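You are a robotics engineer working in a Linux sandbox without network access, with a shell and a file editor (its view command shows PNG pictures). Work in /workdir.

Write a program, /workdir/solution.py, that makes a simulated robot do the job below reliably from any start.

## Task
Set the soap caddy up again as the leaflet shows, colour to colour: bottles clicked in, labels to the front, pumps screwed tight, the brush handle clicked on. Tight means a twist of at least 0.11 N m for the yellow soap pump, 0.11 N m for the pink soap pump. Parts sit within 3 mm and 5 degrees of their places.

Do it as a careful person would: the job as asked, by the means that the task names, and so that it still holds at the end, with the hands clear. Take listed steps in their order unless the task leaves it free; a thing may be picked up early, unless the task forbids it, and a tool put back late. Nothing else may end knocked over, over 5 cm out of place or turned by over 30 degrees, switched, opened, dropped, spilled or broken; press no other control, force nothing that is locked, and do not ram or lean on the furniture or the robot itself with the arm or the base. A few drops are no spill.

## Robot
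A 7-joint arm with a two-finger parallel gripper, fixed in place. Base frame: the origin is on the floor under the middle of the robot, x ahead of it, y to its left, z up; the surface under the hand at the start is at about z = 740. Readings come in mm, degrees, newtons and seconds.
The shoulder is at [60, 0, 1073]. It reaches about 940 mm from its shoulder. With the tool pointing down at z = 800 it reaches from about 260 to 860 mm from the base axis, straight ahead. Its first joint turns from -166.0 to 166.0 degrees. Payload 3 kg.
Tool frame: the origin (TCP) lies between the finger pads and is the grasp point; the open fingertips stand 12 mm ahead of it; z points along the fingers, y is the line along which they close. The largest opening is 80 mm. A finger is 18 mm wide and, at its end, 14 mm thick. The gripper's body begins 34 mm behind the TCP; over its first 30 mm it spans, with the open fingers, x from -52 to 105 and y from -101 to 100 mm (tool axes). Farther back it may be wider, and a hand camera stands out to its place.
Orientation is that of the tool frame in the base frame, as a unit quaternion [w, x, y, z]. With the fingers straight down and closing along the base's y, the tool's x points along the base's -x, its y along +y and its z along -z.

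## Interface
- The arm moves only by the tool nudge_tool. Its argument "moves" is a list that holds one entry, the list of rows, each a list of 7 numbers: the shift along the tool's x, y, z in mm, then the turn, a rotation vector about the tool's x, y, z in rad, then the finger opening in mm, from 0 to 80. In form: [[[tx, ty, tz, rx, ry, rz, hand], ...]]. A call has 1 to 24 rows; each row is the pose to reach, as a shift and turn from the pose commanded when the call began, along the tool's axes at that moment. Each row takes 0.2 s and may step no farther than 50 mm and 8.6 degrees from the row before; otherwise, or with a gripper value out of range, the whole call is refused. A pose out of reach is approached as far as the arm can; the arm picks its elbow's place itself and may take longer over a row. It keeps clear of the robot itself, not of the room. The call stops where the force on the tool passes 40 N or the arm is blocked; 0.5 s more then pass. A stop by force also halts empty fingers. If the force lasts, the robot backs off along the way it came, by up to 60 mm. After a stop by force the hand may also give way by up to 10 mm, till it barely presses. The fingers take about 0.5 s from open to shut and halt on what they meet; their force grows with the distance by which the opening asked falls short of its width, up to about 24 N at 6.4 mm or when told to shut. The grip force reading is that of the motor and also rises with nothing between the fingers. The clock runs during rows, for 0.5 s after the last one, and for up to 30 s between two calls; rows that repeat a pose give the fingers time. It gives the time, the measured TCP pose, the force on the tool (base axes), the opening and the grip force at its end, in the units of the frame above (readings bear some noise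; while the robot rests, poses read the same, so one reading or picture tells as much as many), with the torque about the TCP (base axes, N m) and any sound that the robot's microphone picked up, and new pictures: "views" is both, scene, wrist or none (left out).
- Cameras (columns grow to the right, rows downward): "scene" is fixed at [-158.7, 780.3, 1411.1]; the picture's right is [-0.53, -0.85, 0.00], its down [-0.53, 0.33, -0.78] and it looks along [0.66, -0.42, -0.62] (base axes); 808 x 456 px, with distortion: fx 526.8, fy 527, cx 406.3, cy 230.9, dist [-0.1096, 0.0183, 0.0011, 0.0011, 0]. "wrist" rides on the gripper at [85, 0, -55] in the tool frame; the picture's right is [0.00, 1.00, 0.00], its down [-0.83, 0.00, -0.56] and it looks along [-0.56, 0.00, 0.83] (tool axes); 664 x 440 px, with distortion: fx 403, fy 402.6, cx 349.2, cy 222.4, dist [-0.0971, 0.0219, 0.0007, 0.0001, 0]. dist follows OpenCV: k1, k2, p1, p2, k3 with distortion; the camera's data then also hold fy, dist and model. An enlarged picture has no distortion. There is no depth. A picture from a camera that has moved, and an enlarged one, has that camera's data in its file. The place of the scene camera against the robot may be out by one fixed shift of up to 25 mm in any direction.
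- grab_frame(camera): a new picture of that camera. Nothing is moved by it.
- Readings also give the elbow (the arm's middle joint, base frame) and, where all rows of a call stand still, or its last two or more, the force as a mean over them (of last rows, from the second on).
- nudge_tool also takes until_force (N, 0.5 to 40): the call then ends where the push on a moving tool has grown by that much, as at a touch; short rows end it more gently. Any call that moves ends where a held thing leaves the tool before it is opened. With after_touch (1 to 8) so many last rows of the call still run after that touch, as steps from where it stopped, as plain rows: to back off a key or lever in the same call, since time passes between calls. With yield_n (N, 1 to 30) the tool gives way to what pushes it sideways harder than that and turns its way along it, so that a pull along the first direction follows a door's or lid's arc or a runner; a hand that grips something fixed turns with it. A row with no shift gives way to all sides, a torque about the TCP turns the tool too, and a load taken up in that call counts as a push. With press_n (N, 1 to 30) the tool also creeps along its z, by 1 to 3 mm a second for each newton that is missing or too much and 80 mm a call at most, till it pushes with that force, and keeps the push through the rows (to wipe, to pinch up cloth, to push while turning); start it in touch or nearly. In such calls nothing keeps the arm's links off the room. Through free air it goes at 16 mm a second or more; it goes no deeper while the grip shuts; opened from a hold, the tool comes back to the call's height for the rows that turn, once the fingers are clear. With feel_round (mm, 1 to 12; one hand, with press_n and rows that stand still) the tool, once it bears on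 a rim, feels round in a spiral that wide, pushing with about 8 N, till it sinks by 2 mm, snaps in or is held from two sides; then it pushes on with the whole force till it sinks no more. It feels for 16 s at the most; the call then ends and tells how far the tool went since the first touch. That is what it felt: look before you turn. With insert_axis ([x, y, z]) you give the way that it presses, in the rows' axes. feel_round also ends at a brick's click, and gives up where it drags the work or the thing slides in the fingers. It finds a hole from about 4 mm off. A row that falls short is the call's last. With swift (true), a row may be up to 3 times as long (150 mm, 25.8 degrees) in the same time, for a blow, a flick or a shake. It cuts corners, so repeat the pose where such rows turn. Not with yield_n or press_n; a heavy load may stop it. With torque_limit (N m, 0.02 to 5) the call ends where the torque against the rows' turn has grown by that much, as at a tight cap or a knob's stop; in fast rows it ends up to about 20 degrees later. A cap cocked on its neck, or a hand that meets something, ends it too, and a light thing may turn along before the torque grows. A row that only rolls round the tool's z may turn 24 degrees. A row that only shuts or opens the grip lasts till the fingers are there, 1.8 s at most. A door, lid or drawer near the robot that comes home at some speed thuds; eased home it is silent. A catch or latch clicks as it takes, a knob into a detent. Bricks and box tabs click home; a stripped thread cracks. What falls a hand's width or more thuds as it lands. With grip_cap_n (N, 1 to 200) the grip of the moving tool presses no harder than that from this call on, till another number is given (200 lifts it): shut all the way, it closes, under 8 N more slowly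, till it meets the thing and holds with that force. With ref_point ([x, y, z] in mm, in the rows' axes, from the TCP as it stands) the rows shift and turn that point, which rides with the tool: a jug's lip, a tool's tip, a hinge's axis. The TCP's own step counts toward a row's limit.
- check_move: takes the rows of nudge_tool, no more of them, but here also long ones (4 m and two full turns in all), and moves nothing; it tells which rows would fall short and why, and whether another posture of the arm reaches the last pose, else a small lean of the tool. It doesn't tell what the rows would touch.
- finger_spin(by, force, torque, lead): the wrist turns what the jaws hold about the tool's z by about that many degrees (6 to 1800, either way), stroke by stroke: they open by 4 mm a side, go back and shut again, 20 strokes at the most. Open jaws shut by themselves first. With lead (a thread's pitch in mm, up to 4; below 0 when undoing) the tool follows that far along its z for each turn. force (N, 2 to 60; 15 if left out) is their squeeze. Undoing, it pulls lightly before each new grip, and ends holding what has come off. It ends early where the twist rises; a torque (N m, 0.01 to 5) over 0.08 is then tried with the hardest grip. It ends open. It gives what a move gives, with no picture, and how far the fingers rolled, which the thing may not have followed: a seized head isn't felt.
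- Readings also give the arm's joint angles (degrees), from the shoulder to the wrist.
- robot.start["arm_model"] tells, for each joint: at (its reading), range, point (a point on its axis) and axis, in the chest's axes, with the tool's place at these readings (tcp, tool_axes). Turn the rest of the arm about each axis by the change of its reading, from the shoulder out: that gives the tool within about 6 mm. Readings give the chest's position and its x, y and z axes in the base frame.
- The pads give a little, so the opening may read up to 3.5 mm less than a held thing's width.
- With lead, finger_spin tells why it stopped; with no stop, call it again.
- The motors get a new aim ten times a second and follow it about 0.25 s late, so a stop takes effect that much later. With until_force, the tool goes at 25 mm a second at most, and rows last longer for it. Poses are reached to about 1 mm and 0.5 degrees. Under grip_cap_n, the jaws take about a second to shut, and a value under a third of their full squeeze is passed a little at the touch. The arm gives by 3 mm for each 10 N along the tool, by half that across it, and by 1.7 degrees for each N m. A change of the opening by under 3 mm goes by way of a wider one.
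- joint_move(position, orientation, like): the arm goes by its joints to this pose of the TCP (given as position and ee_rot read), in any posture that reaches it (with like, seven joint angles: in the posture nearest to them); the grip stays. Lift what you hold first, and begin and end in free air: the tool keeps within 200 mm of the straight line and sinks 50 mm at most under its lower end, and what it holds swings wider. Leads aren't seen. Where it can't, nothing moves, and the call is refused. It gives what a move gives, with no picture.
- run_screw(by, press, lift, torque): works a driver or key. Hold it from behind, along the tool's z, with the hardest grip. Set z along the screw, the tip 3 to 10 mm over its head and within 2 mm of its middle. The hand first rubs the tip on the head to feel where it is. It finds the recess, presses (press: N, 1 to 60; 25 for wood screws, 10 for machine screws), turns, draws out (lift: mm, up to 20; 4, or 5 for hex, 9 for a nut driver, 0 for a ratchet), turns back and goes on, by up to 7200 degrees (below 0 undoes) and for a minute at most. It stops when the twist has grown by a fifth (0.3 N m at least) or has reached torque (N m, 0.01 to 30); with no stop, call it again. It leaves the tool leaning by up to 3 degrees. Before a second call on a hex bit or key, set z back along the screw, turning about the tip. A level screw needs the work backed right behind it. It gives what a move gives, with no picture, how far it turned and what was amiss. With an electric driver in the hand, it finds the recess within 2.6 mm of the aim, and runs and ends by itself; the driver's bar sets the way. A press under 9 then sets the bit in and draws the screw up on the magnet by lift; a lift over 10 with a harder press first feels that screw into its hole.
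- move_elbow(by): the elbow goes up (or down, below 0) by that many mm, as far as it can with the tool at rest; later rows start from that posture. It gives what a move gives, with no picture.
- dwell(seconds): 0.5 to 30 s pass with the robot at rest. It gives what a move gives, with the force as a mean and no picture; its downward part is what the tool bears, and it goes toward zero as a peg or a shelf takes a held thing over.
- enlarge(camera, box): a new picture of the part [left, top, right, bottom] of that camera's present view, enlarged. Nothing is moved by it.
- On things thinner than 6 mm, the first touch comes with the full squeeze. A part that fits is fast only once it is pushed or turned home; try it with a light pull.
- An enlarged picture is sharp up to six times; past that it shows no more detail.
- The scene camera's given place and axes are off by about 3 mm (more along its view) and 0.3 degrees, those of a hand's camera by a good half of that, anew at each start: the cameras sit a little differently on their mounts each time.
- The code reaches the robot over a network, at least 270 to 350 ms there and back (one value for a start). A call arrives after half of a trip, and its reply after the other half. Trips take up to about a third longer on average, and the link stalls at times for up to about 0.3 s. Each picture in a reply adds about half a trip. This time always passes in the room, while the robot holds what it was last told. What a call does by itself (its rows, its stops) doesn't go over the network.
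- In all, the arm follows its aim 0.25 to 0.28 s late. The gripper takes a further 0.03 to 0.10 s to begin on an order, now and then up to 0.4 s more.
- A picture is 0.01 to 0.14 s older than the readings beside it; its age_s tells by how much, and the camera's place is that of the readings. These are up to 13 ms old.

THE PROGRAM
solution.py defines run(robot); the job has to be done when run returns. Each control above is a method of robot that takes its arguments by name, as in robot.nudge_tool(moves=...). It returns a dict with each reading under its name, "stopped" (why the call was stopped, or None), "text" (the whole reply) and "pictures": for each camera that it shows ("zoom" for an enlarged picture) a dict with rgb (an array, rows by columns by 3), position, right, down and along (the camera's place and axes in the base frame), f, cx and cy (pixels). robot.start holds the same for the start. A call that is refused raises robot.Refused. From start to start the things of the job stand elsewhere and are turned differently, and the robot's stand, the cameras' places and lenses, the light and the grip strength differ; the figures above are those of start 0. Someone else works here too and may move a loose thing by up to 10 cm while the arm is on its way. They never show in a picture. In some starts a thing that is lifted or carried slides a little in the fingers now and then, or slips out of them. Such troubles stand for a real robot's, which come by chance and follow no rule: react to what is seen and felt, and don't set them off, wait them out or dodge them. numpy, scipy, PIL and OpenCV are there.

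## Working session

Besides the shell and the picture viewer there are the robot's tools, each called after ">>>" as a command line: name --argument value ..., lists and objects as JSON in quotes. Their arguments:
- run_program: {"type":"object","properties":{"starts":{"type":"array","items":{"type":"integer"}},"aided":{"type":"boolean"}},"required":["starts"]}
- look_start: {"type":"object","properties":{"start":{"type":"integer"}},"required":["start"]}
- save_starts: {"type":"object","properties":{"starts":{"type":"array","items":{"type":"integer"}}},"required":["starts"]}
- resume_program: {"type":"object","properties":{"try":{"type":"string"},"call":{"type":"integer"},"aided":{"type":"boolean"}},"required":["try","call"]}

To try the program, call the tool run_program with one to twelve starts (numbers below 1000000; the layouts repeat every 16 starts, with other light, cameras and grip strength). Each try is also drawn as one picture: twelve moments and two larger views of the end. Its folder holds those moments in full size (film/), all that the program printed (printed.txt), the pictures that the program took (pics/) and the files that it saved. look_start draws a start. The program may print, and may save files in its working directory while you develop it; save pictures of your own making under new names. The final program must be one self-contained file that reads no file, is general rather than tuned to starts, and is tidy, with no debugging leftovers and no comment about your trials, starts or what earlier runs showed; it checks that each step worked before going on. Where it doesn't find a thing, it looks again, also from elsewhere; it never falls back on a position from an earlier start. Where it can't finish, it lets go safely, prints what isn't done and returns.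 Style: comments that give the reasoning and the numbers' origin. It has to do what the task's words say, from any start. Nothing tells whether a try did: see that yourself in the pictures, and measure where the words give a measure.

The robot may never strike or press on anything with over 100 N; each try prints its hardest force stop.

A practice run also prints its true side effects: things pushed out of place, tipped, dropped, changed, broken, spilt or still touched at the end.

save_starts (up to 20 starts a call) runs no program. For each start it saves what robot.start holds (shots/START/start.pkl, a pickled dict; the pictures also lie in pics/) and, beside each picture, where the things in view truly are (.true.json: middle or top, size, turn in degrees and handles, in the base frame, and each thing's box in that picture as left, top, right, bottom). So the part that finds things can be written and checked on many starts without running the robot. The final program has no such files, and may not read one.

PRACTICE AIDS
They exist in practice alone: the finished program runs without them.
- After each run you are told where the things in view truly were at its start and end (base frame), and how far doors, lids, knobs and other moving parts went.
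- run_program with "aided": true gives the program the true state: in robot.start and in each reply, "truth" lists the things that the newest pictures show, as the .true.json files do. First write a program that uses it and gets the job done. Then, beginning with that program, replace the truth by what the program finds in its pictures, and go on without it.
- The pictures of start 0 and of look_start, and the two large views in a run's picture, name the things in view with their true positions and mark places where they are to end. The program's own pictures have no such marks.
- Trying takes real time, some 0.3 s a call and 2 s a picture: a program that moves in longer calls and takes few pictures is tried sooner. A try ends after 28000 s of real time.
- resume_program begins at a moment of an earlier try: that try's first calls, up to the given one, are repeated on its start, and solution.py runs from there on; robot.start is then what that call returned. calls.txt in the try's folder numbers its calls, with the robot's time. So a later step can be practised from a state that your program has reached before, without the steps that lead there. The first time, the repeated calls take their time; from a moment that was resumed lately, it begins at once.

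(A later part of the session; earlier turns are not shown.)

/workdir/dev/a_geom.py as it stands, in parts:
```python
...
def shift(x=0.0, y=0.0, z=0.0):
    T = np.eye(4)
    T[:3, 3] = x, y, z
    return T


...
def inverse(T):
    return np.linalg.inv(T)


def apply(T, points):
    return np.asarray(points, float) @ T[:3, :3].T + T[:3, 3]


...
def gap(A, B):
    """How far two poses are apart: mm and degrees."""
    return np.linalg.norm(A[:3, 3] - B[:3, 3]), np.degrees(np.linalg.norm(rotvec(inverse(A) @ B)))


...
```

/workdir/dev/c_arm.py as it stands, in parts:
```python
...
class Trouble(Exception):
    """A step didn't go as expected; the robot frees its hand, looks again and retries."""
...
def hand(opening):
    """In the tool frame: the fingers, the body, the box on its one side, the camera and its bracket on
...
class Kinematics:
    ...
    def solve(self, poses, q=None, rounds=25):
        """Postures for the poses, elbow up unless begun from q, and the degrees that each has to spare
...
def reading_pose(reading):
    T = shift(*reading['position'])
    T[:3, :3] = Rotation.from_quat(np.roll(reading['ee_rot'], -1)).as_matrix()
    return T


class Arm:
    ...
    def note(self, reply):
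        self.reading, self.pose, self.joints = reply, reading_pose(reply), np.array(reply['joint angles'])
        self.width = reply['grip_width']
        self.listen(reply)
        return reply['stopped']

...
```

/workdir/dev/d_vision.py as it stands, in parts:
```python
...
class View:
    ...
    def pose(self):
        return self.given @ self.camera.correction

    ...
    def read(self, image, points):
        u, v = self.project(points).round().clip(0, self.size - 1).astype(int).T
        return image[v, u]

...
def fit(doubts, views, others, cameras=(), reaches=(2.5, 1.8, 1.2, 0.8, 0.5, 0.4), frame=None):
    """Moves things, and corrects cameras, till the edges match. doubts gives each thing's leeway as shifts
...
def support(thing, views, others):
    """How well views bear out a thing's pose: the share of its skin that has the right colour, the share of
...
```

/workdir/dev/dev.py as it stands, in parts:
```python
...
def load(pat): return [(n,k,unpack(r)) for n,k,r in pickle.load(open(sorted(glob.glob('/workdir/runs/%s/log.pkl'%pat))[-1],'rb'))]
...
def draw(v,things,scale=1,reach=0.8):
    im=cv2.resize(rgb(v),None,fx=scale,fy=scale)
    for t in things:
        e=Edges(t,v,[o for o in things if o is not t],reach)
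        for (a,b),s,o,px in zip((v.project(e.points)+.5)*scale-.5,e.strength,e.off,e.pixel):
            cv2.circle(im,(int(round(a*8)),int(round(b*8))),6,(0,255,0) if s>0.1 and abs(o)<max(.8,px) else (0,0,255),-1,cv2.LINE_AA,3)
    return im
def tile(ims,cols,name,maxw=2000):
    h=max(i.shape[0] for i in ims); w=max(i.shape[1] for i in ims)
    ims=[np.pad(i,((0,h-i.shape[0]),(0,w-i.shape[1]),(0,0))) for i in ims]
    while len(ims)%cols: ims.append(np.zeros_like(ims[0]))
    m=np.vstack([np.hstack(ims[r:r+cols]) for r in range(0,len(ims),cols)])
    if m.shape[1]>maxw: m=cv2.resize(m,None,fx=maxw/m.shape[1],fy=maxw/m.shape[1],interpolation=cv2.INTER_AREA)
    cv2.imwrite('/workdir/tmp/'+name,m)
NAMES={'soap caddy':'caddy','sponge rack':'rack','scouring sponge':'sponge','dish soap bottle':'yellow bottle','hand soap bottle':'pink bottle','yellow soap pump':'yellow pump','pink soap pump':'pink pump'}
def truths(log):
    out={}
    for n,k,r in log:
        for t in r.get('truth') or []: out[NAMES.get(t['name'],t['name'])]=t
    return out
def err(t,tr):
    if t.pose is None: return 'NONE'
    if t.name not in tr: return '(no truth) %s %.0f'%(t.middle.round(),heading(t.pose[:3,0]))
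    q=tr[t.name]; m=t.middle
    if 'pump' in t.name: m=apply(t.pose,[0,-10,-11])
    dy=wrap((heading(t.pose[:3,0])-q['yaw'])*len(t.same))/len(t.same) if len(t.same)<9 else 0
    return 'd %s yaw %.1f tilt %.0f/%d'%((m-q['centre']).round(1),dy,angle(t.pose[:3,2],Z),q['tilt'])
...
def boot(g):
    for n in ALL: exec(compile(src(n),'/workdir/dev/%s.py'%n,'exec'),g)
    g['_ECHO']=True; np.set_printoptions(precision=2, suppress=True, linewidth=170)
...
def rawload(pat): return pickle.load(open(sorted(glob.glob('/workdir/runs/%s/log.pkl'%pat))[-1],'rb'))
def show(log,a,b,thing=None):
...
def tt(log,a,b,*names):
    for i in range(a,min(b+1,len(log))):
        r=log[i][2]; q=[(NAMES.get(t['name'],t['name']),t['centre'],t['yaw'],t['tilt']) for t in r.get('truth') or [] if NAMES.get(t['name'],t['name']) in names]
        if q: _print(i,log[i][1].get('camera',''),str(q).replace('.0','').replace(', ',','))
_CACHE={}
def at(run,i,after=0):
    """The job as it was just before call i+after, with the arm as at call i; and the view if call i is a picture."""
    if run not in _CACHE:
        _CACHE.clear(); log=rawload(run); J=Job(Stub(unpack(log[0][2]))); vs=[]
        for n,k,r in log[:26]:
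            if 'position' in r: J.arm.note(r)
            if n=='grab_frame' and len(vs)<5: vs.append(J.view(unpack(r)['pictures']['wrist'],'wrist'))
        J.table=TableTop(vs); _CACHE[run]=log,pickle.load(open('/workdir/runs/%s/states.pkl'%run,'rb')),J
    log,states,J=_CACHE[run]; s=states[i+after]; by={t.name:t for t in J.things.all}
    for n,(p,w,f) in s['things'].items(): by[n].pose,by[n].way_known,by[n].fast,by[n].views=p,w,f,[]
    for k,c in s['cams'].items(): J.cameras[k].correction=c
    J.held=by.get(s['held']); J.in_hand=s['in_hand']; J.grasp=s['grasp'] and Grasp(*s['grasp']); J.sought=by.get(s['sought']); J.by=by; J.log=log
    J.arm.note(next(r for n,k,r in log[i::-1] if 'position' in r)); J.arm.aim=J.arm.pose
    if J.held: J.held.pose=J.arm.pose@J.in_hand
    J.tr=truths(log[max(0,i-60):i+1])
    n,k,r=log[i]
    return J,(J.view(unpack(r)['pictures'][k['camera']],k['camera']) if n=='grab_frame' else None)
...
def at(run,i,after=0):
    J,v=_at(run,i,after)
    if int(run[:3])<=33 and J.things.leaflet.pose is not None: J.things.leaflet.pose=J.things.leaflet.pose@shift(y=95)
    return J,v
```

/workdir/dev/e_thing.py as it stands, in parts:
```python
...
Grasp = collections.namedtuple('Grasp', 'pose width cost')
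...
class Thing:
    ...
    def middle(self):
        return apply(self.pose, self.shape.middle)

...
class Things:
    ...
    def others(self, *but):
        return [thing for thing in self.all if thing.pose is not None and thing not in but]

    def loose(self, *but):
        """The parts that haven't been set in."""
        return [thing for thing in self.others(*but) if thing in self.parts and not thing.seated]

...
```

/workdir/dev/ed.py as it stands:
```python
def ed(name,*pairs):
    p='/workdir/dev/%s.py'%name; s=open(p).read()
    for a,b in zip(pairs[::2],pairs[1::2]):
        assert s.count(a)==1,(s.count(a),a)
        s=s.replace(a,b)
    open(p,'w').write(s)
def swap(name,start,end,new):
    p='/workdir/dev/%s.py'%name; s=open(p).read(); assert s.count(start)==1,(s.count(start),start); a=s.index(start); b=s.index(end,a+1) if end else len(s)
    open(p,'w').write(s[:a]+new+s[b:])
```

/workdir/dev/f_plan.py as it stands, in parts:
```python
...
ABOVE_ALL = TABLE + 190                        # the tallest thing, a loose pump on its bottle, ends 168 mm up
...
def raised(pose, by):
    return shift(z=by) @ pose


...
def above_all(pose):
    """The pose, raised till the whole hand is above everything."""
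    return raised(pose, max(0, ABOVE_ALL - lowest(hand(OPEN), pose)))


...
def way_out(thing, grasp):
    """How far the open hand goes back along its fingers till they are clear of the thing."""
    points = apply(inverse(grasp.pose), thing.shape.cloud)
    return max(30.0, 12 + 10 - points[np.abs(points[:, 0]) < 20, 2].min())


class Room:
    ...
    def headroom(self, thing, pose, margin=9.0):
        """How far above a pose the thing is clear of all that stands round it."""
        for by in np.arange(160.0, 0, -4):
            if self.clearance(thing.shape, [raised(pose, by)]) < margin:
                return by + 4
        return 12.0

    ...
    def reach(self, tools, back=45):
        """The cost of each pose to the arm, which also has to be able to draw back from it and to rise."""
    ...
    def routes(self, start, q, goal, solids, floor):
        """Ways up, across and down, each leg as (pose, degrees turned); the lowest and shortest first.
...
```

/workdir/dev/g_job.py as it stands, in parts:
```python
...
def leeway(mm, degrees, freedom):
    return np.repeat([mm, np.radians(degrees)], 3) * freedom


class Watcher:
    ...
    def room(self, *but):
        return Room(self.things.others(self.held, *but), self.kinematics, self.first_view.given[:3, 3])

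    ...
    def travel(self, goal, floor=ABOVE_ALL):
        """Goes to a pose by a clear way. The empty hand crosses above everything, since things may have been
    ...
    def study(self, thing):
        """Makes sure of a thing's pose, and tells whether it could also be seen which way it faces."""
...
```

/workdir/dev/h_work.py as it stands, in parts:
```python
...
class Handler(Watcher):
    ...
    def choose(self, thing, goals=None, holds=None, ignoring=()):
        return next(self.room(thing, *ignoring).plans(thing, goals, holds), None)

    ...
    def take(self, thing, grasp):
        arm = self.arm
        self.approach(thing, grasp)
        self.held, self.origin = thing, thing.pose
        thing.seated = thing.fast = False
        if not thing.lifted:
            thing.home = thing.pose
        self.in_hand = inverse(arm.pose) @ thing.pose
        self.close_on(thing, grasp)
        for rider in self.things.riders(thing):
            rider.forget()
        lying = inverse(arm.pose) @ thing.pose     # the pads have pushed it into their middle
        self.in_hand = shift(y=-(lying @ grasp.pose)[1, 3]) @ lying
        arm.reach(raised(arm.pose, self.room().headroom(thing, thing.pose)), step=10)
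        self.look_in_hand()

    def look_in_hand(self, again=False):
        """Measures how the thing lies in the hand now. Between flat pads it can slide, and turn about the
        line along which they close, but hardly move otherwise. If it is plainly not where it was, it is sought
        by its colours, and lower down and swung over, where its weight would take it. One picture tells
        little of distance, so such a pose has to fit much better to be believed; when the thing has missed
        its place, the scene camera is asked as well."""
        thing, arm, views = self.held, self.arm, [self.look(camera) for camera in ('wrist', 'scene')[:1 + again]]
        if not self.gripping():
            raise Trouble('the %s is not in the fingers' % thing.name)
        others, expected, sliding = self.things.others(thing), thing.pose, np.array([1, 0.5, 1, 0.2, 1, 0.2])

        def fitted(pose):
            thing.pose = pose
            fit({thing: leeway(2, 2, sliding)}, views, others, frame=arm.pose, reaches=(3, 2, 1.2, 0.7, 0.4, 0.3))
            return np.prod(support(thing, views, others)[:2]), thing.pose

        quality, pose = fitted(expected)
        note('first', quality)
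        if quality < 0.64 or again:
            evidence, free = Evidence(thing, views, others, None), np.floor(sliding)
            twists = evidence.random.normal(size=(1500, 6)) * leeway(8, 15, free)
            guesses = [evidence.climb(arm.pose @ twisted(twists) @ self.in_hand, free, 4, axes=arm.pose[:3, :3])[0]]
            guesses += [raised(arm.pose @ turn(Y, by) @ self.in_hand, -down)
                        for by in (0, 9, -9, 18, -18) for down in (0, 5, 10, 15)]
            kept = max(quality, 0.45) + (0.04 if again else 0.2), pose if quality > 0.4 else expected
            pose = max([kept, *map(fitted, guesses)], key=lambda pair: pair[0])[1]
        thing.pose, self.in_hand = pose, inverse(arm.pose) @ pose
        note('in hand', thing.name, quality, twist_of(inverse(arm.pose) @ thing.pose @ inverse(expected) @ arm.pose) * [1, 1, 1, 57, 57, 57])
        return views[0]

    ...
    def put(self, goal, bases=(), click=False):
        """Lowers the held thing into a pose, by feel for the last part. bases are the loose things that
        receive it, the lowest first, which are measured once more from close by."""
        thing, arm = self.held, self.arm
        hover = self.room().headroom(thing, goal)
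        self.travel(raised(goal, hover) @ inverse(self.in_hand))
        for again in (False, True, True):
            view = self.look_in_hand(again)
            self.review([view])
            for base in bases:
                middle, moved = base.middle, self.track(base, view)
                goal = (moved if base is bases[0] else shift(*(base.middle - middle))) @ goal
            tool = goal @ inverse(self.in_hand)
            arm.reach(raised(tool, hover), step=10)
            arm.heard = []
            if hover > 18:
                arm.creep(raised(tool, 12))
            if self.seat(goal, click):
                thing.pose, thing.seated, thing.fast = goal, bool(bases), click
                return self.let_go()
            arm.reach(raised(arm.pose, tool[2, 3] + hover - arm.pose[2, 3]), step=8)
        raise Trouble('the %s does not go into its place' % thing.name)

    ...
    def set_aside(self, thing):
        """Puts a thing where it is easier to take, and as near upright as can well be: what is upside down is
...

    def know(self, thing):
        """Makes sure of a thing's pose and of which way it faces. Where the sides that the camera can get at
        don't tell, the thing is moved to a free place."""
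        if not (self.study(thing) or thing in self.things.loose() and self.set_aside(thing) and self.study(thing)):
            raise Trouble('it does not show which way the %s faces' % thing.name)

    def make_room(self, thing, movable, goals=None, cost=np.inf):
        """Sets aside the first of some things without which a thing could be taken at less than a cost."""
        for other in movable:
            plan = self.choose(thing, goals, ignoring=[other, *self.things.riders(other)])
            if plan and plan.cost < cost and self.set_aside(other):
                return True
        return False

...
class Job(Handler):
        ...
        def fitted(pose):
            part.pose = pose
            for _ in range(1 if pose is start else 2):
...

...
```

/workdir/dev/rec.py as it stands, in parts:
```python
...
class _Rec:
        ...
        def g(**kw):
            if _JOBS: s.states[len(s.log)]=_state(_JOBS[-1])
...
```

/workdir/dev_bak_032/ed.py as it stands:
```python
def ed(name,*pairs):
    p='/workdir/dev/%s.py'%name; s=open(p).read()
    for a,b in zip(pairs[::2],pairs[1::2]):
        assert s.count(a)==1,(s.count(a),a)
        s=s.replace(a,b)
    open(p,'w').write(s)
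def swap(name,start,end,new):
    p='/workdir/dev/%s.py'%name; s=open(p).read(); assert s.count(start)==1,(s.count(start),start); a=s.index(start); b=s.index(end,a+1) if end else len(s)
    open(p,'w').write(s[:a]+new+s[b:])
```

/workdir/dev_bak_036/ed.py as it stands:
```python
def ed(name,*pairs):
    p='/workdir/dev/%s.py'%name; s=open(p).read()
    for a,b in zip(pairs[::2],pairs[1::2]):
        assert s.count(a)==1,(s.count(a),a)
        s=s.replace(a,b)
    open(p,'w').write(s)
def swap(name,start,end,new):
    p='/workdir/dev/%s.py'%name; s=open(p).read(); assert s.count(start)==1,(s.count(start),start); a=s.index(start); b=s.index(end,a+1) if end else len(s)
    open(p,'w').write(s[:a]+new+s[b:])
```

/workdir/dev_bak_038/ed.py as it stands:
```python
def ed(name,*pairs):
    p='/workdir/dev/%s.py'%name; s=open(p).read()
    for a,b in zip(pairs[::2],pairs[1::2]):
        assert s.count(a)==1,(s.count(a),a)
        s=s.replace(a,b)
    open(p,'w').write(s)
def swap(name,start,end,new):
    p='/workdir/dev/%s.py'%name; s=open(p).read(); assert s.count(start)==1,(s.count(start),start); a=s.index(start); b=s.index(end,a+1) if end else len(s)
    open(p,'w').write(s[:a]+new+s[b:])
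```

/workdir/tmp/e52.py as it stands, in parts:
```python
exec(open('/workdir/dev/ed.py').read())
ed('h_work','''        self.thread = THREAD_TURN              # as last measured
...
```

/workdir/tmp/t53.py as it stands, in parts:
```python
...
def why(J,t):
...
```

View /workdir/tmp/a.png

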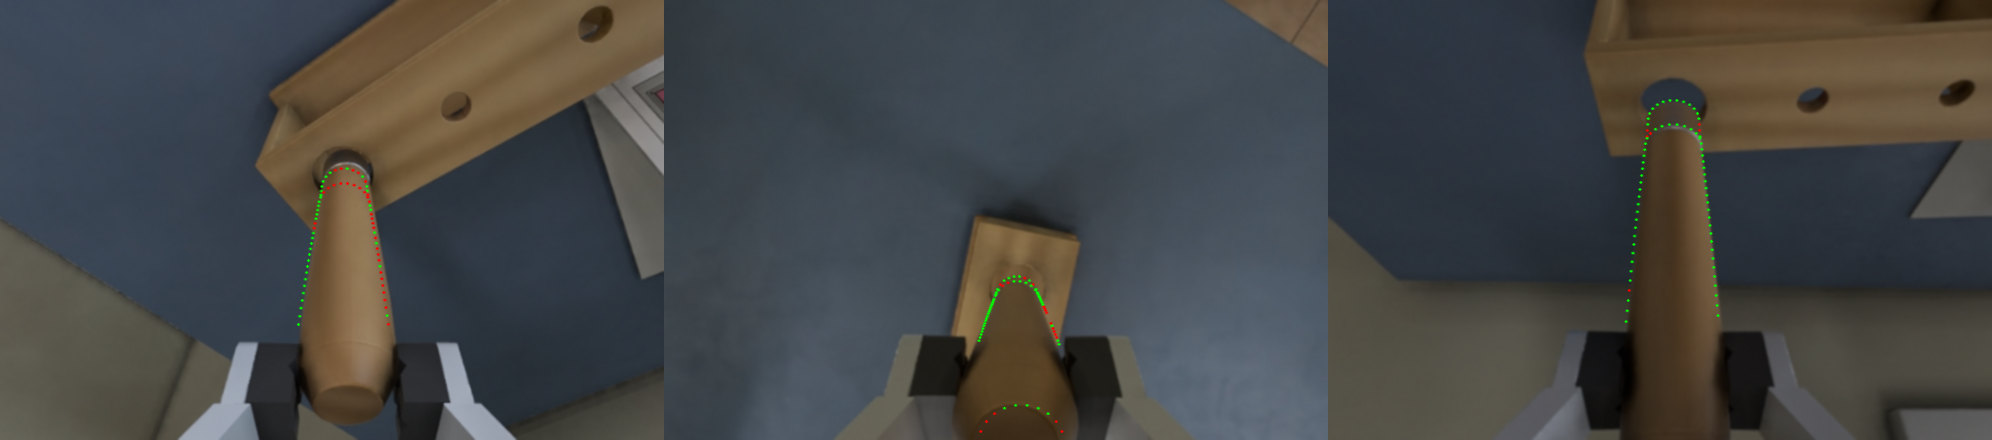

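```bash
cd /workdir; export OMP_NUM_THREADS=1 OPENBLAS_NUM_THREADS=1; cat > tmp/t75.py <<'E'
exec(open('/workdir/dev/dev.py').read()); boot(globals())
carries=0; runs=0
for d in sorted(glob.glob('/workdir/runs/0[2-4][0-9]_*/states.pkl')):
    run=d.split('/')[-2]
    if int(run[:3])<25 or 35<=int(run[:3])<=44: continue
    try: log=rawload(run); S=pickle.load(open(d,'rb'))
    except Exception: continue
    runs+=1; last=None
    for i,(n,k,r) in enumerate(log):
        h=S[i]['held'] if i<len(S) else None
        if not h: last=None; continue
        if n!='nudge_tool' or k['moves'][0][-1][6]>0 or 'press_n' in k or 'until_force' in k: continue
        q=[t for t in r.get('truth') or [] if NAMES.get(t['name'],t['name'])==h]
        if not q: continue
        T=reading_pose(r); p=apply(inverse(T),q[0]['centre']); m=np.array(k['moves'][0])[-1]; w=T[:3,:3]@m[:3]
        if last is None: carries+=1
        elif np.linalg.norm(p-last)>4: _print(run,i,h,(T[:3,:3]@(p-last)).round(),'tilt',q[0]['tilt'],'move',np.hypot(*w[:2]).round(),w[2].round(),'w',r['grip_width'],'LEFT' if r['stopped'] else '')
        last=p
_print(runs,carries)
E
python tmp/t75.py | cut -c1-130
```

```text
Traceback (most recent call last):
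  File "/workdir/tmp/t75.py", line 10, in <module>
    h=S[i]['held'] if i<len(S) else None
      ~^^^
KeyError: 0
```

```bash
cd /workdir; export OMP_NUM_THREADS=1 OPENBLAS_NUM_THREADS=1; cat dev/rec.py; sed -i "s/h=S\[i\]\['held'\] if i<len(S) else None/h=S[i]['held'] if i in S else None/" tmp/t75.py; python tmp/t75.py | cut -c1-130
```

```text
# ---- dev only: record all calls and replies
import pickle as _pk, time as _tm, traceback as _tb, copy as _cp
class _Rec:
    def __init__(s, r): s._r=r; s.states={}; s.start=r.start; s.Refused=r.Refused; s.log=[('start',{},s._pack(r.start))]
    def _pack(s, rep):
        rep=dict(rep)
        if rep.get('pictures'): rep['pictures']={k:dict(p,rgb=cv2.imencode('.png',p['rgb'])[1].tobytes()) for k,p in rep['pictures'].items()}
        return rep
    def __getattr__(s, n):
        f=getattr(s._r,n)
        def g(**kw):
            if _JOBS: s.states[len(s.log)]=_state(_JOBS[-1])
            try: rep=f(**kw)
            except s.Refused as e:
                s.log.append((n,kw,{'refused':str(e)})); print('REFUSED',n,e); raise
            s.log.append((n,kw,s._pack(rep))); return rep
        return g
_JOBS=[]; _init=Job.__init__
def _job_init(self,robot): _init(self,robot); _JOBS.append(self)
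Job.__init__=_job_init
def _state(J): return dict(things={t.name:(t.pose,t.way_known,t.fast) for t in J.things.all},cams={k:c.correction for k,c in J.cameras.items()},held=J.held and J.held.name,in_hand=J.in_hand,grasp=J.grasp and tuple(J.grasp),sought=J.sought and J.sought.name)
_run=run
def run(robot):
    global _NOTES_AT
    r=_Rec(robot); _NOTES_AT=lambda:len(r.log)-1; t=_tm.process_time()
    try: _run(r)
    except BaseException: _tb.print_exc(file=__import__('sys').stdout)
    finally:
        open('notes.txt','w').write('\n'.join(_NOTES)+'\n'); _pk.dump(r.log,open('log.pkl','wb')); _pk.dump(r.states,open('states.pkl','wb')); print('calls',len(r.log)-1,'cpu %.0f'%(_tm.process_time()-t))
031_start11 277 pink pump [ 0. -0. -5.] tilt 0 move 121.0 -0.0 w 32.2 
031_start4 102 brush head [-0.  0. -4.] tilt 1 move 0.0 -0.0 w 40.1 
032_start4 82 sponge [-0.  0. -6.] tilt 0 move 173.0 1.0 w 26.0 
032_start4 105 brush head [-62.  95. -51.] tilt 0 move 238.0 -1.0 w 0.0 LEFT
033_start42 178 brush head [ 17. -13. -43.] tilt 10 move 0.0 37.0 w 15.0 
033_start42 179 brush head [ 7. -5. -7.] tilt 0 move 75.0 0.0 w 0.0 LEFT
033_start42 261 pink bottle [-141.    5.  -99.] tilt 90 move 165.0 1.0 w 0.3 LEFT
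034_start49 85 sponge [ 1.  1. -7.] tilt 1 move 0.0 82.0 w 25.9 
034_start49 195 yellow bottle [  98.   25. -163.] tilt 90 move 0.0 122.0 w 0.0 LEFT
034_start52 125 brush head [  1.   0. -49.] tilt 0 move 1.0 37.0 w 0.0 LEFT
034_start52 203 yellow bottle [  1.  -1. -73.] tilt 0 move 1.0 59.0 w 0.0 LEFT
045_start1017 446 brush handle [  2.   2. -61.] tilt 0 move 0.0 84.0 w 0.3 LEFT
045_start1059 405 brush handle [  2.   0. -17.] tilt 0 move 1.0 84.0 w 23.7 
045_start1059 408 brush handle [  73. -218. -121.] tilt 89 move 332.0 -0.0 w 0.2 LEFT
36 318
```

```bash
cd /workdir; export OMP_NUM_THREADS=1 OPENBLAS_NUM_THREADS=1; cat > tmp/t76.py <<'E'
exec(open('/workdir/dev/dev.py').read()); boot(globals())
rows=[]
for d in sorted(glob.glob('/workdir/runs/%s/states.pkl'%sys.argv[1])):
    run=d.split('/')[-2]; N=open(d.replace('states.pkl','notes.txt')).read()
    for i in map(int,re.findall(r'\[(\d+)\] first',N)):
        J,v=at(run,i)
        if J.log[i][1]['camera']!='wrist' or not J.held: continue
        t=J.held; arm=J.arm; others=J.things.others(t); exp=t.pose; sliding=np.array([1, 0.5, 1, 0.2, 1, 0.2]); out=[]
        for down in (0,8,16):
            t.pose=raised(exp,-down); fit({t: leeway(2, 2, sliding)}, [v], others, frame=arm.pose, reaches=(3, 2, 1.2, 0.7, 0.4, 0.3))
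            out.append((np.prod(support(t,[v],others)[:2]),(exp-t.pose)[2,3]))
        q=[x for x in J.log[i][2].get('truth') or [] if NAMES.get(x['name'],x['name'])==t.name]; t.pose=exp
        m=apply(t.pose,[0,-10,-11]) if 'pump' in t.name else t.middle; true=m[2]-q[0]['centre'][2] if q else np.nan
        gain=max(out[1][0],out[2][0])-out[0][0]; rows.append(gain)
        if gain>0.04 or true>3.5: _print(run,i,t.name,np.array(out).round(2).tolist(),'true down %.1f'%true)
_print(len(rows),np.percentile(rows,[50,90,95,99]))
E
(python tmp/t76.py '045_*' > tmp/o1.txt &  python tmp/t76.py '03[234]_*[1249]' > tmp/o2.txt; wait); cat tmp/o1.txt tmp/o2.txt | cut -c1-150
```

```text
045_start1059 406 brush handle [[0.73, 0.01], [0.75, 7.87], [0.91, 17.06]] true down 17.5
045_start1060 444 brush handle [[0.76, 0.35], [0.81, 8.0], [0.73, 15.4]] true down -0.0
133 [-0.11 -0.    0.01  0.05]Traceback (most recent call last):
  File "/workdir/tmp/t76.py", line 16, in <module>
    _print(len(rows),np.percentile(rows,[50,90,95,99]))
                     ~~~~~~~~~~~~~^^^^^^^^^^^^^^^^^^^^
    return _quantile_unchecked(
        a, q, axis, out, overwrite_input, method, keepdims, weights)
    return _ureduce(a,
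                    func=_quantile_ureduce_func,
    ...<5 lines>...
                    overwrite_input=overwrite_input,
                    method=method)
    r = func(a, **kwargs)
    result = _quantile(arr,
                       quantiles=q,
    ...<2 lines>...
                       out=out,
                       weights=wgt)
    slices_having_nans = np.isnan(arr[-1, ...])
                                  ~~~^^^^^^^^^
IndexError: index -1 is out of bounds for axis 0 with size 0
```

```bash
cd /workdir; export OMP_NUM_THREADS=1 OPENBLAS_NUM_THREADS=1; cat > tmp/e.py <<'E'
exec(open('/workdir/dev/ed.py').read())
ed('h_work','''        arm.reach(raised(arm.pose, self.room().headroom(thing, thing.pose)), step=10)
        self.look_in_hand()
''','''        # 10 mm higher than need be, so that a thing that slides in the fingers doesn't drag its holder along.
        arm.reach(raised(arm.pose, self.room().headroom(thing, thing.pose) + 10), step=10)
        self.look_in_hand()
        if gap(lying, self.in_hand)[0] > 12 and thing.upright:
            raise Trouble('the %s has slid too far in the fingers' % thing.name)
''','''        note('first', quality)
''','''        note('first', quality)
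        if not again and max(fitted(raised(expected, -down))[0] for down in (8, 16)) > quality + 0.08:
            return self.look_in_hand(again=True)
''','''its place, the scene camera is asked as well."""''','''its place or seems to have slid straight down, the scene camera is asked as well."""''')
E
python tmp/e.py; cat tmp/t53.py; grep -n "PRINT\|aside\|way yellow b" runs/040_start84/notes.txt | head -20 | cut -c1-150; grep -n "PRINT" runs/040_start82/notes.txt | head -20 | cut -c1-170
```

```text
exec(open('/workdir/dev/dev.py').read()); boot(globals())
def why(J,t):
    room=J.room(t); holds=[g for g in t.ways_to_hold() if (t.pose@g.pose)[2,2]<-0.4]
    a=[g for g in holds if lowest(hand(spread(g.width)),t.pose@g.pose)>TABLE+2]
    reach,post=room.reach([t.pose@g.pose for g in a]); b=[(g,q) for g,r,q in zip(a,reach,post) if r<np.inf]
    c=[(g,q) for g,q in b if hand(g.width+7).distance(apply(inverse(g.pose),t.shape.cloud)).min()>=2.5]
    d=[(g,q) for g,q in c if room.visit(t.pose@g.pose,g,way_out(t,g),2.0)<np.inf]
    _print(t.name,len(holds),'table',len(a),'reach',len(b),'self',len(c),'visit',len(d),'arm',sum(room.arm_clear([q]) for g,q in d),'spots',len(J.free_spots(t)))
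    for tilt in [0]+[60,90]*int(t.tilt>115)+[t.tilt]:
        t0=time.time(); goals=J.resting_places(t,tilt); p=goals and J.choose(t,goals); _print('  ',round(tilt),len(goals),p and round(p.cost,1),'%.0fs'%(time.time()-t0))
if __name__=='__main__':
  for run,name in (('037_start64','brush head'),('037_start66','yellow bottle')):
    log=rawload(run); J,v=at(run,len(log)-1); why(J,J.by[name])
  run='037_start67'; log=rawload(run); views=[]
  for i in (570,574): J,v=at(run,i); views.append(v)
  t=J.by['pink pump']; t.forget(); t.likely=[]; t.lifted=True; J.search(t,views); _print(err(t,J.tr),J.borne_out(t,views),apply(inverse(J.things.leaflet.pose),t.middle),J.room(t).clearance(t.shape,[raised(t.pose,4)])); why(J,t)
  J.arm.grip=lambda *a:1/0
  try: J.shove(t)
  except ZeroDivisionError: pass
  for i,(n,k,r) in enumerate(log):
    if 'passed its limit' in (r.get('stopped') or ''): show(log,i-2,i)
11:[60] PRINT rack in place: LET FALL at 0.16
29:[119] PRINT sponge in place: LET FALL at 0.25
48:[178] PRINT brush head in place: LET FALL at 0.29
52:[191] aside brush head [7.89, 4.53, 3.18] [237.01, 643.79, 760.94] 90.00 42
57:[214] PRINT brush head in place: there is no way yet to take the brush head to its place
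59:[217] aside brush head [2.49] [158.79, 645.89, 760.95] 90.02 42
64:[240] PRINT brush head in place: the brush head is not where it was
68:[253] aside brush head [12.6, 2.5] [60.0, 700.0, 740.0] 0.00 42
83:[311] way yellow bottle 0.00
84:[314] way yellow bottle 0.00
85:[317] way yellow bottle 0.00
86:[320] way yellow bottle 0.31
87:[320] aside yellow bottle [3.17] [219.85, 620.01, 740.0] 0.00 54
90:[336] PRINT yellow bottle clicked in place: LET FALL at 0.49
92:[349] way yellow bottle 0.00
93:[353] way yellow bottle 0.05
94:[357] way yellow bottle 0.06
95:[360] way yellow bottle 0.05
96:[360] PRINT yellow bottle found: it does not show which way the yellow bottle faces
98:[361] way yellow bottle 0.05
11:[60] PRINT rack in place: LET FALL at 0.19
29:[126] PRINT sponge in place: LET FALL at 0.48
48:[189] PRINT brush head in place: LET FALL at 0.54
57:[226] PRINT brush head in place: the brush head is not where it was
62:[244] PRINT brush head in place: moved: brush head
69:[269] PRINT brush head in place: LET FALL at 0.45
80:[309] PRINT brush head in place: the arm did not arrive: stopped in row 4: the arm was blocked (hand on something outside); the commanded pose is now the measured one
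81:[311] PRINT putting the brush head back: there is no clear way for the brush head
82:[313] PRINT putting the brush head back: there is no clear way for the brush head
83:[315] PRINT putting the brush head back: there is no clear way for the brush head
84:[317] PRINT putting the brush head back: there is no clear way for the brush head
85:[318] PRINT putting the brush head back: there is no clear way for the brush head
90:[338] PRINT brush head in place: moved: brush head
217:[663] PRINT The caddy is set up.
```

```bash
cd /workdir; export OMP_NUM_THREADS=1 OPENBLAS_NUM_THREADS=1; cat > tmp/t77.py <<'E'
__name__='x'; exec(open('/workdir/tmp/t53.py').read())
J,v=at('040_start84',360); t=J.by['yellow bottle']; _print(err(t,J.tr),t.middle); why(J,t); ims=[draw(v,J.things.others())]
for o in J.things.loose(t):
    p=J.choose(t,ignoring=[o]); _print(o.name,o.middle.round(),p and p.cost)
log=rawload('040_start82'); show(log,300,313); _print([ (i,log[i][2].get('joint angles'),log[i][2].get('elbow')) for i in (306,309)]); tt(log,308,310,'brush head','yellow bottle','pink bottle','caddy','leaflet')
for i in range(309,290,-1):
    if log[i][0]=='grab_frame': J,v=at('040_start82',i); ims.append(draw(v,J.things.others()))
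    if len(ims)==3: break
tile(ims,3,'a.png')
E
python tmp/t77.py | cut -c1-250; sed -n 72,82p runs/040_start82/notes.txt | cut -c1-150
```

```text
d [-0.   0.1 -0.3] yaw -24.6 tilt 90/90 [358.99 678.13 766.72]
yellow bottle 146 table 124 reach 112 self 81 visit 0 arm 0 spots 4
   0 48 None 1s
   90 24 None 1s
pink bottle [388. 736. 796.] 5.387397240060788
sponge [454. 508. 786.] None
yellow pump [619. 341. 811.] None
pink pump [673. 328. 812.] None
brush handle [728. 325. 806.] None
brush head [445. 427. 778.] None
rack [455. 508. 776.] None
300 nudge 8x[-0.2,0.1,39.1,-0.9,0.0,0.2] g54 {'until_': 3.5} t679.1 p[413.7,579.2,761.8] y132.4 f[-0.2,0.6,-0.8] tq0.03 w53.7
301 nudge 1x[0.0,0.0,0.0,0.0,0.0,0.0] g0  t680.8 p[413.7,579.2,761.8] y132.4 f[-0.23,0.04,-0.18] tq0.00 w40.6
302 nudge 2x[8.6,0.1,-9.1,0.0,-0.1,0.1] g0  t682.0 p[413.8,579.6,774.2] y132.4 f[-0.6,-0.8,-0.3] tq0.02 w40.6
303 grab_ wrist
304 check
305 nudge 1x[14.9,-0.2,-15.2,-0.1,0.1,0.0] g0  t685.3 p[413.9,578.9,794.5] y132.4 f[0.0,0.4,-0.1] tq0.02 w40.6
306 nudge 20x[-35.4,-1.2,-35.7,-1.2,-82.9,43.7] g0  t690.2 p[381.0,617.0,794.6] y92.3 f[-0.3,1.1,0.3] tq0.00 w40.6
307 nudge 1x[5.6,0.0,6.4,-0.0,0.0,-0.0] g0  t691.2 p[380.8,617.4,786.5] y92.3 f[0.6,0.3,-0.4] tq-0.01 w40.6
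308 grab_ wrist
309 nudge 4x[1.1,0.0,-3.7,-0.0,-16.4,-0.0] g0  t694.5 p[381.0,617.3,790.0] y92.5 f[0.4,0.3,0.2] tq0.01 w40.6 STOP stopped in row 4: the arm was blocked (hand on something outside); the
310 nudge 7x[-24.5,-0.1,-20.6,-0.0,-0.0,0.0] g0 {'until_': 3.5} t696.8 p[380.5,616.5,820.9] y92.7 f[0.0,0.1,-0.7] tq0.03 w40.6
311 move_ t698.5 p[380.6,618.0,823.2] y92.5 f[1.1,0.7,-0.7] tq0.01 w40.6 STOP the arm was blocked (hand on something outside); the commanded pose is
312 nudge 7x[-26.3,0.1,-20.9,0.3,0.2,-0.1] g0 {'until_': 3.5} t705.0 p[380.4,618.7,856.9] y92.6 f[0.4,0.0,-0.3] tq0.02 w40.6
313 move_ t706.1 p[380.3,618.8,856.8] y92.6 f[0.2,-0.2,0.1] tq0.01 w40.6
[(306, [22.7, 56.3, 38.2, 111.5, -11.7, -8.8, -41.9], [320.1, 162.6, 1194.2]), (309, [16.5, 64.2, 43.6, 111.7, -17.2, -15.9, -45.6], [342.7, 141.8, 1159.0])]
308 wrist [('caddy',[494,249,760],32,0),('brush head',[381,619,781],-16,51),('yellow bottle',[233,552,796],-95,0),('pink bottle',[383,371,796],-11,0),('leaflet',[743,472,873],-40,0)]
309  [('caddy',[494,249,760],32,0),('brush head',[381,620,785],-19,43),('yellow bottle',[233,552,796],-95,0),('pink bottle',[384,369,796],-11,0),('leaflet',[743,472,873],-40,0)]
310  [('caddy',[494,249,760],32,0),('brush head',[381,619,816],-19,43),('yellow bottle',[233,552,796],-95,0),('pink bottle',[384,369,796],-11,0),('leaflet',[743,472,873],-40,0)]
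[281] done yellow bottle found True
[291] way brush head inf
[291] done brush head found True
[291] aside brush head [8.53, 6.3, 3.22] [380.95, 599.67, 757.91] 60.00 42
[303] first 0.17
[303] in hand brush head 0.17 [-0.79, 0.73, 0.63, -0.0, 9.45, 0.07]
[308] first 0.23
[308] in hand brush head 0.23 [0.02, -0.05, 3.84, 0.0, 16.37, 0.0]
[309] PRINT brush head in place: the arm did not arrive: stopped in row 4: the arm was blocked (hand on something outside); the commanded pose is now 
[311] PRINT putting the brush head back: there is no clear way for the brush head
[313] PRINT putting the brush head back: there is no clear way for the brush head
```

View /workdir/tmp/a.png

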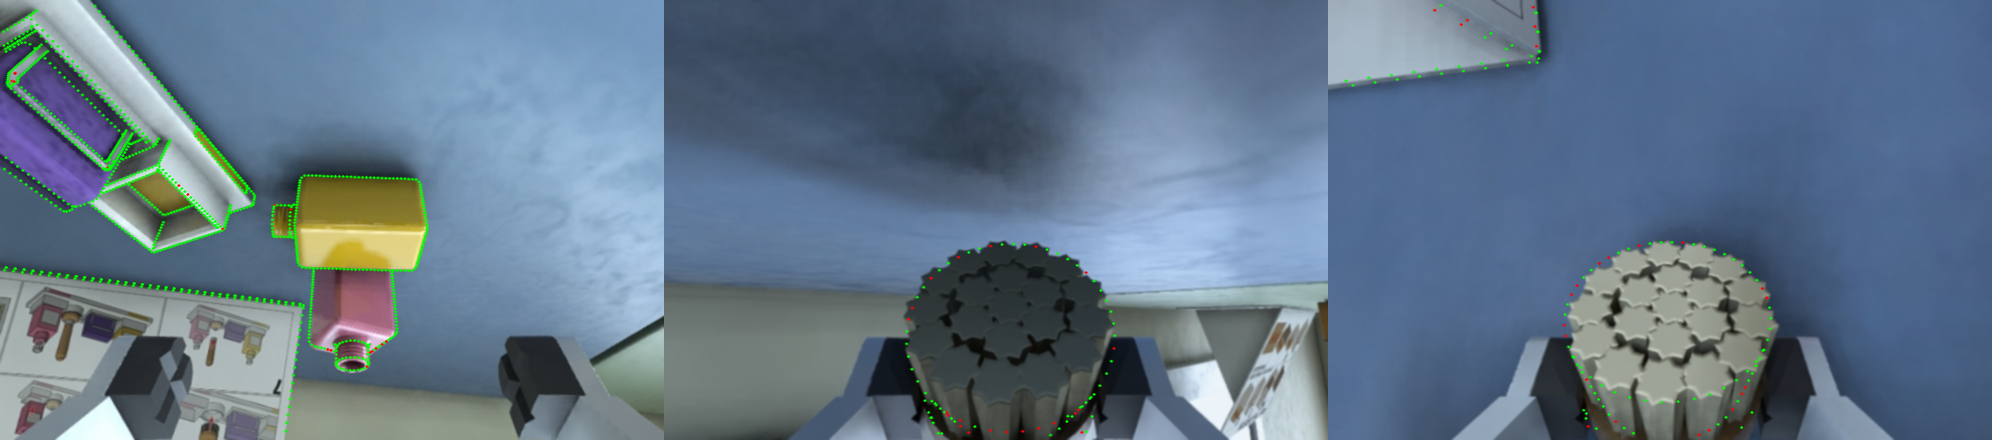

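```bash
cd /workdir; export OMP_NUM_THREADS=1 OPENBLAS_NUM_THREADS=1; cat > tmp/t78.py <<'E'
exec(open('/workdir/dev/dev.py').read()); boot(globals())
for d in sorted(glob.glob('/workdir/runs/0[34][0-9]_*/states.pkl')):
    run=d.split('/')[-2]; N=open(d.replace('states.pkl','notes.txt')).read()
    if int(run[:3])<39: continue
    for i,q0,res in re.findall(r'\[(\d+)\] first (\S+)\n\[\d+\] in hand [^\[]*(\[[^\n]*)',N):
        if float(q0)>0.64: continue
        i=int(i); J,v=at(run,i)
        if J.log[i][1]['camera']!='wrist' or not J.held: continue
        t=J.held; arm=J.arm; others=J.things.others(t); exp=t.pose; sliding=np.array([1, 0.5, 1, 0.2, 1, 0.2]); out=[]
        fit({t: leeway(2, 2, sliding)}, [v], others, frame=arm.pose, reaches=(3, 2, 1.2, 0.7, 0.4, 0.3)); s=support(t,[v],others)
        tr=truths(J.log[i:i+1]); e0=err(t,tr); t.pose=arm.pose@_CACHE[run][1][i+1]['in_hand']
        _print(run,i,t.name,np.array(s),e0,'->',np.array(support(t,[v],others)),err(t,tr))
E
python tmp/t78.py | cut -c1-200
```

```text
039_start67 588 brush handle [0.42 0.96 0.67] d [-0.3  0.9 -0.2] yaw 0.0 tilt 88/89 -> [0.43 0.95 0.66] d [-0.5  0.8  0.3] yaw 0.0 tilt 89/89
039_start71 211 yellow pump [0.59 0.91 0.7 ] d [-0.8 -0.1 -0.2] yaw -0.1 tilt 101/101 -> [0.59 0.91 0.7 ] d [-0.8 -0.1 -0.2] yaw -0.1 tilt 101/101
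039_start71 355 pink pump [0.57 0.96 0.7 ] d [-1.1 -0.2 -0.1] yaw -5.1 tilt 101/100 -> [0.57 0.96 0.7 ] d [-1.1 -0.2 -0.1] yaw -5.1 tilt 101/100
039_start74 314 pink pump [0.51 1.   0.01] d [1.3 1.  0.4] yaw -0.7 tilt 90/90 -> [1.   0.83 0.02] d [ -1.2  -1.5 -10.5] yaw 45.8 tilt 107/90
039_start76 310 pink pump [0.59 0.91 0.72] d [0.2 0.4 0.7] yaw -2.7 tilt 102/101 -> [0.59 0.91 0.72] d [0.2 0.4 0.7] yaw -2.7 tilt 102/101
040_start82 55 rack [0.62 0.97 0.91] d [ 2.1 -1.3 -1.1] yaw 0.4 tilt 1/0 -> [0.62 0.97 0.91] d [ 2.1 -1.3 -1.1] yaw 0.4 tilt 1/0
040_start82 88 rack [0.5  0.99 0.9 ] d [ 1.8 -1.4 -0.8] yaw 0.4 tilt 1/0 -> [0.5  0.99 0.9 ] d [ 1.8 -1.4 -0.8] yaw 0.4 tilt 1/0
040_start82 303 brush head [0.57 0.83 0.76] d [-0.9 -0.1  0.9] yaw 0.0 tilt 137/138 -> [0.99 0.8  0.76] d [-0.5 -0.4 -0.8] yaw 0.0 tilt 147/138
040_start82 308 brush head [0.31 0.75 0.78] d [-0.5  1.  -0. ] yaw 0.0 tilt 62/51 -> [0.96 0.77 0.85] d [-1.1  2.1 -2.9] yaw 0.0 tilt 76/51
040_start84 204 brush head [0.89 0.72 0.43] d [-1.1 -1.   0.9] yaw 0.0 tilt 138/138 -> [0.89 0.72 0.43] d [-1.1 -1.   0.9] yaw 0.0 tilt 138/138
040_start84 209 brush head [0.87 0.69 0.43] d [-1.2  0.4  1.9] yaw 0.0 tilt 90/90 -> [0.87 0.69 0.43] d [-1.2  0.4  1.9] yaw 0.0 tilt 90/90
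040_start84 230 brush head [0.27 0.78 0.7 ] d [0.2 0.4 1.3] yaw 0.0 tilt 88/90 -> [0.97 0.82 0.72] d [-0.4  0.7 -0.9] yaw 0.0 tilt 106/90
045_start86 90 sponge [0.18 0.61 0.88] d [-0.4 -0.7 -3. ] yaw -0.2 tilt 0/1 -> [0.95 0.57 0.82] d [-1.2 -0.2 -0.2] yaw -0.2 tilt 0/1
```

```bash
cd /workdir; export OMP_NUM_THREADS=1 OPENBLAS_NUM_THREADS=1; cat > tmp/e.py <<'E'
exec(open('/workdir/dev/ed.py').read())
ed('h_work','''            return np.prod(support(thing, views, others)[:2]), thing.pose
''','''            colour, edge, _ = support(thing, views, others)
            return edge * max(colour, edge), thing.pose        # in the hand's shadow the colours may be amiss
''','''            arm.reach(raised(tool, hover), step=10)
            arm.heard = []
''','''            if max(gap(arm.pose, raised(tool, hover))) > 7:
                self.travel(raised(tool, hover))
            arm.reach(raised(tool, hover), step=10)
            arm.heard = []
''')
swap('h_work','    def know(self, thing):','    def make_room','''    def know(self, thing):
        """Makes sure of a thing's pose and of which way it faces. Where the sides that the camera can get at
        don't tell, the thing is moved to a free place, or else what stands in the way of that."""
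        if self.study(thing):
            return
        loose = self.things.loose()
        moved = thing in loose and (self.set_aside(thing) or self.make_room(thing, self.things.loose(thing)))
        if not (moved and self.study(thing)):
            raise Trouble('it does not show which way the %s faces' % thing.name)

''')
E
python tmp/e.py; sed -i 's/out.append((np.prod(support(t,\[v\],others)\[:2\]),/s=support(t,[v],others); out.append((s[1]*max(s[:2]),/' tmp/t76.py; (python tmp/t76.py '045_*' > tmp/o1.txt &  python tmp/t76.py '040_*' > tmp/o2.txt; wait); cat tmp/o1.txt tmp/o2.txt | cut -c1-150; sed -n 94,101p runs/045_start1055/notes.txt | cut -c1-150
```

```text
045_start1059 406 brush handle [[0.73, 0.01], [0.75, 7.87], [0.96, 17.06]] true down 17.5
045_start1060 444 brush handle [[0.76, 0.35], [0.87, 8.0], [0.73, 15.4]] true down -0.0
133 [-0.18  0.    0.    0.08]
040_start80 473 pink bottle [[0.73, 0.22], [0.82, 6.41], [0.4, 17.32]] true down 0.2
040_start81 83 rack [[0.92, 0.23], [0.97, 1.69], [0.49, 15.86]] true down -0.0
040_start81 134 rack [[0.95, 3.74], [0.95, 3.97], [0.57, 14.97]] true down 3.7
040_start82 221 brush head [[0.72, -0.48], [0.79, 6.16], [0.74, 14.7]] true down 0.2
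121 [-0.13  0.    0.01  0.06]
[272] done yellow pump facing the front True
[272] plan pink pump 5.24 tilt [-0.0, 10.0] [0.0, 0.0, 17.0]
[276] PRINT pink pump on its bottle: there is no clear way for the hand
[277] done pink pump on its bottle False
[277] plan pink pump 5.24 tilt [-0.0, 10.0] [0.0, 0.0, 17.0]
[281] PRINT pink pump on its bottle: there is no clear way for the hand
[282] done pink pump on its bottle False
[282] plan pink pump 6.56 tilt [0.0, -10.0] [0.0, 0.0, 41.0]
```

```bash
cd /workdir; export OMP_NUM_THREADS=1 OPENBLAS_NUM_THREADS=1; sed -i 's/> quality + 0.08:/> quality + 0.12:/' dev/h_work.py; cat > tmp/t79.py <<'E'
exec(open('/workdir/dev/dev.py').read()); boot(globals())
run='045_start1055'; log=rawload(run); show(log,272,284)
for i in range(272,284):
    if log[i][0]=='check_move': _print(i,log[i][2]['text'][:300])
J,v=at(run,276); t=J.by['pink pump']; g=_CACHE[run][1][276]['grasp']; g=Grasp(*g); before=t.pose@g.pose@shift(z=-way_out(t,g)); goal=above_all(before)
_print(goal,J.arm.joints,J.kinematics.solve([goal,before,t.pose@g.pose]))
_print(len(list(J.room().routes(J.arm.pose,J.arm.joints,goal,[(hand(46.),np.eye(4))],ABOVE_ALL))))
E
python tmp/t79.py | cut -c1-250
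```

```text
272 grab_ wrist
273 nudge 1x[0.2,0.3,0.1,-0.1,0.0,0.2] g46  t598.6 p[450.7,403.5,992.3] y179.7 f[-0.2,0.0,0.5] tq0.01 w46.1
274 nudge 4x[0.4,0.2,-107.7,-0.0,0.1,0.1] g46  t600.3 p[450.3,403.1,1099.8] y179.7 f[-0.5,0.8,0.0] tq-0.01 w46.1
275 nudge 1x[-0.3,0.3,-0.1,0.0,-0.0,-0.0] g46  t601.3 p[450.4,403.2,1099.7] y179.7 f[-0.8,-0.3,-0.5] tq-0.03 w46.1
276 joint t607.9 p[592.3,174.6,1099.8] y-83.3 f[-0.3,0.8,-0.8] tq0.02 w46.1
277 nudge 1x[0.0,0.0,0.0,0.0,0.0,0.0] g80  t610.6 p[592.3,174.8,1099.8] y-83.2 f[0.09,0.15,-0.02] tq0.01 w80.1
278 nudge 1x[0.1,0.0,0.0,0.0,-0.0,-0.1] g46  t614.9 p[592.3,174.8,1099.8] y-83.2 f[0.2,-0.1,-0.6] tq0.01 w45.9
279 nudge 1x[0.0,-0.0,-0.2,0.0,0.0,-0.0] g46  t616.0 p[591.9,174.7,1100.9] y-83.2 f[0.0,-0.2,-0.8] tq0.07 w45.9
280 nudge 1x[-0.0,-0.3,-0.6,0.0,0.0,-0.0] g46  t617.0 p[591.9,174.7,1100.8] y-83.2 f[-0.2,-0.4,0.3] tq-0.02 w45.9
281 joint t619.1 p[592.0,174.7,1099.8] y-83.2 f[-0.4,-0.3,0.7] tq-0.02 w45.9
282 nudge 1x[0.0,0.0,0.0,0.0,0.0,0.0] g80  t622.3 p[592.0,174.7,1099.8] y-83.2 f[0.06,0.2,0.18] tq-0.04 w79.8
283 check
284 nudge 13x[27.4,116.5,-0.0,-3.0,-4.7,-59.9] g35  t627.5 p[704.5,215.7,1100.0] y-23.2 f[0.4,0.0,0.4] tq-0.01 w34.9
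283 every row is in reach
[[ -0.12   0.99  -0.02 822.06]
 [  0.97   0.12   0.19 250.63]
 [  0.19  -0.    -0.98 943.51]
 [  0.     0.     0.     1.  ]] [ 52.2   1.2 -34.4 113.    1.   66.1 100.7] (array([[15.04, 59.58,  1.61, 45.06,  9.84, 73.86, 96.44],
       [15.04, 62.15,  1.77, 48.07,  9.98, 68.34, 95.5 ],
       [15.76, 67.36,  2.01, 46.34,  9.9 , 64.78, 95.63]]), array([11.06, 14.07, 12.34]))
0
```

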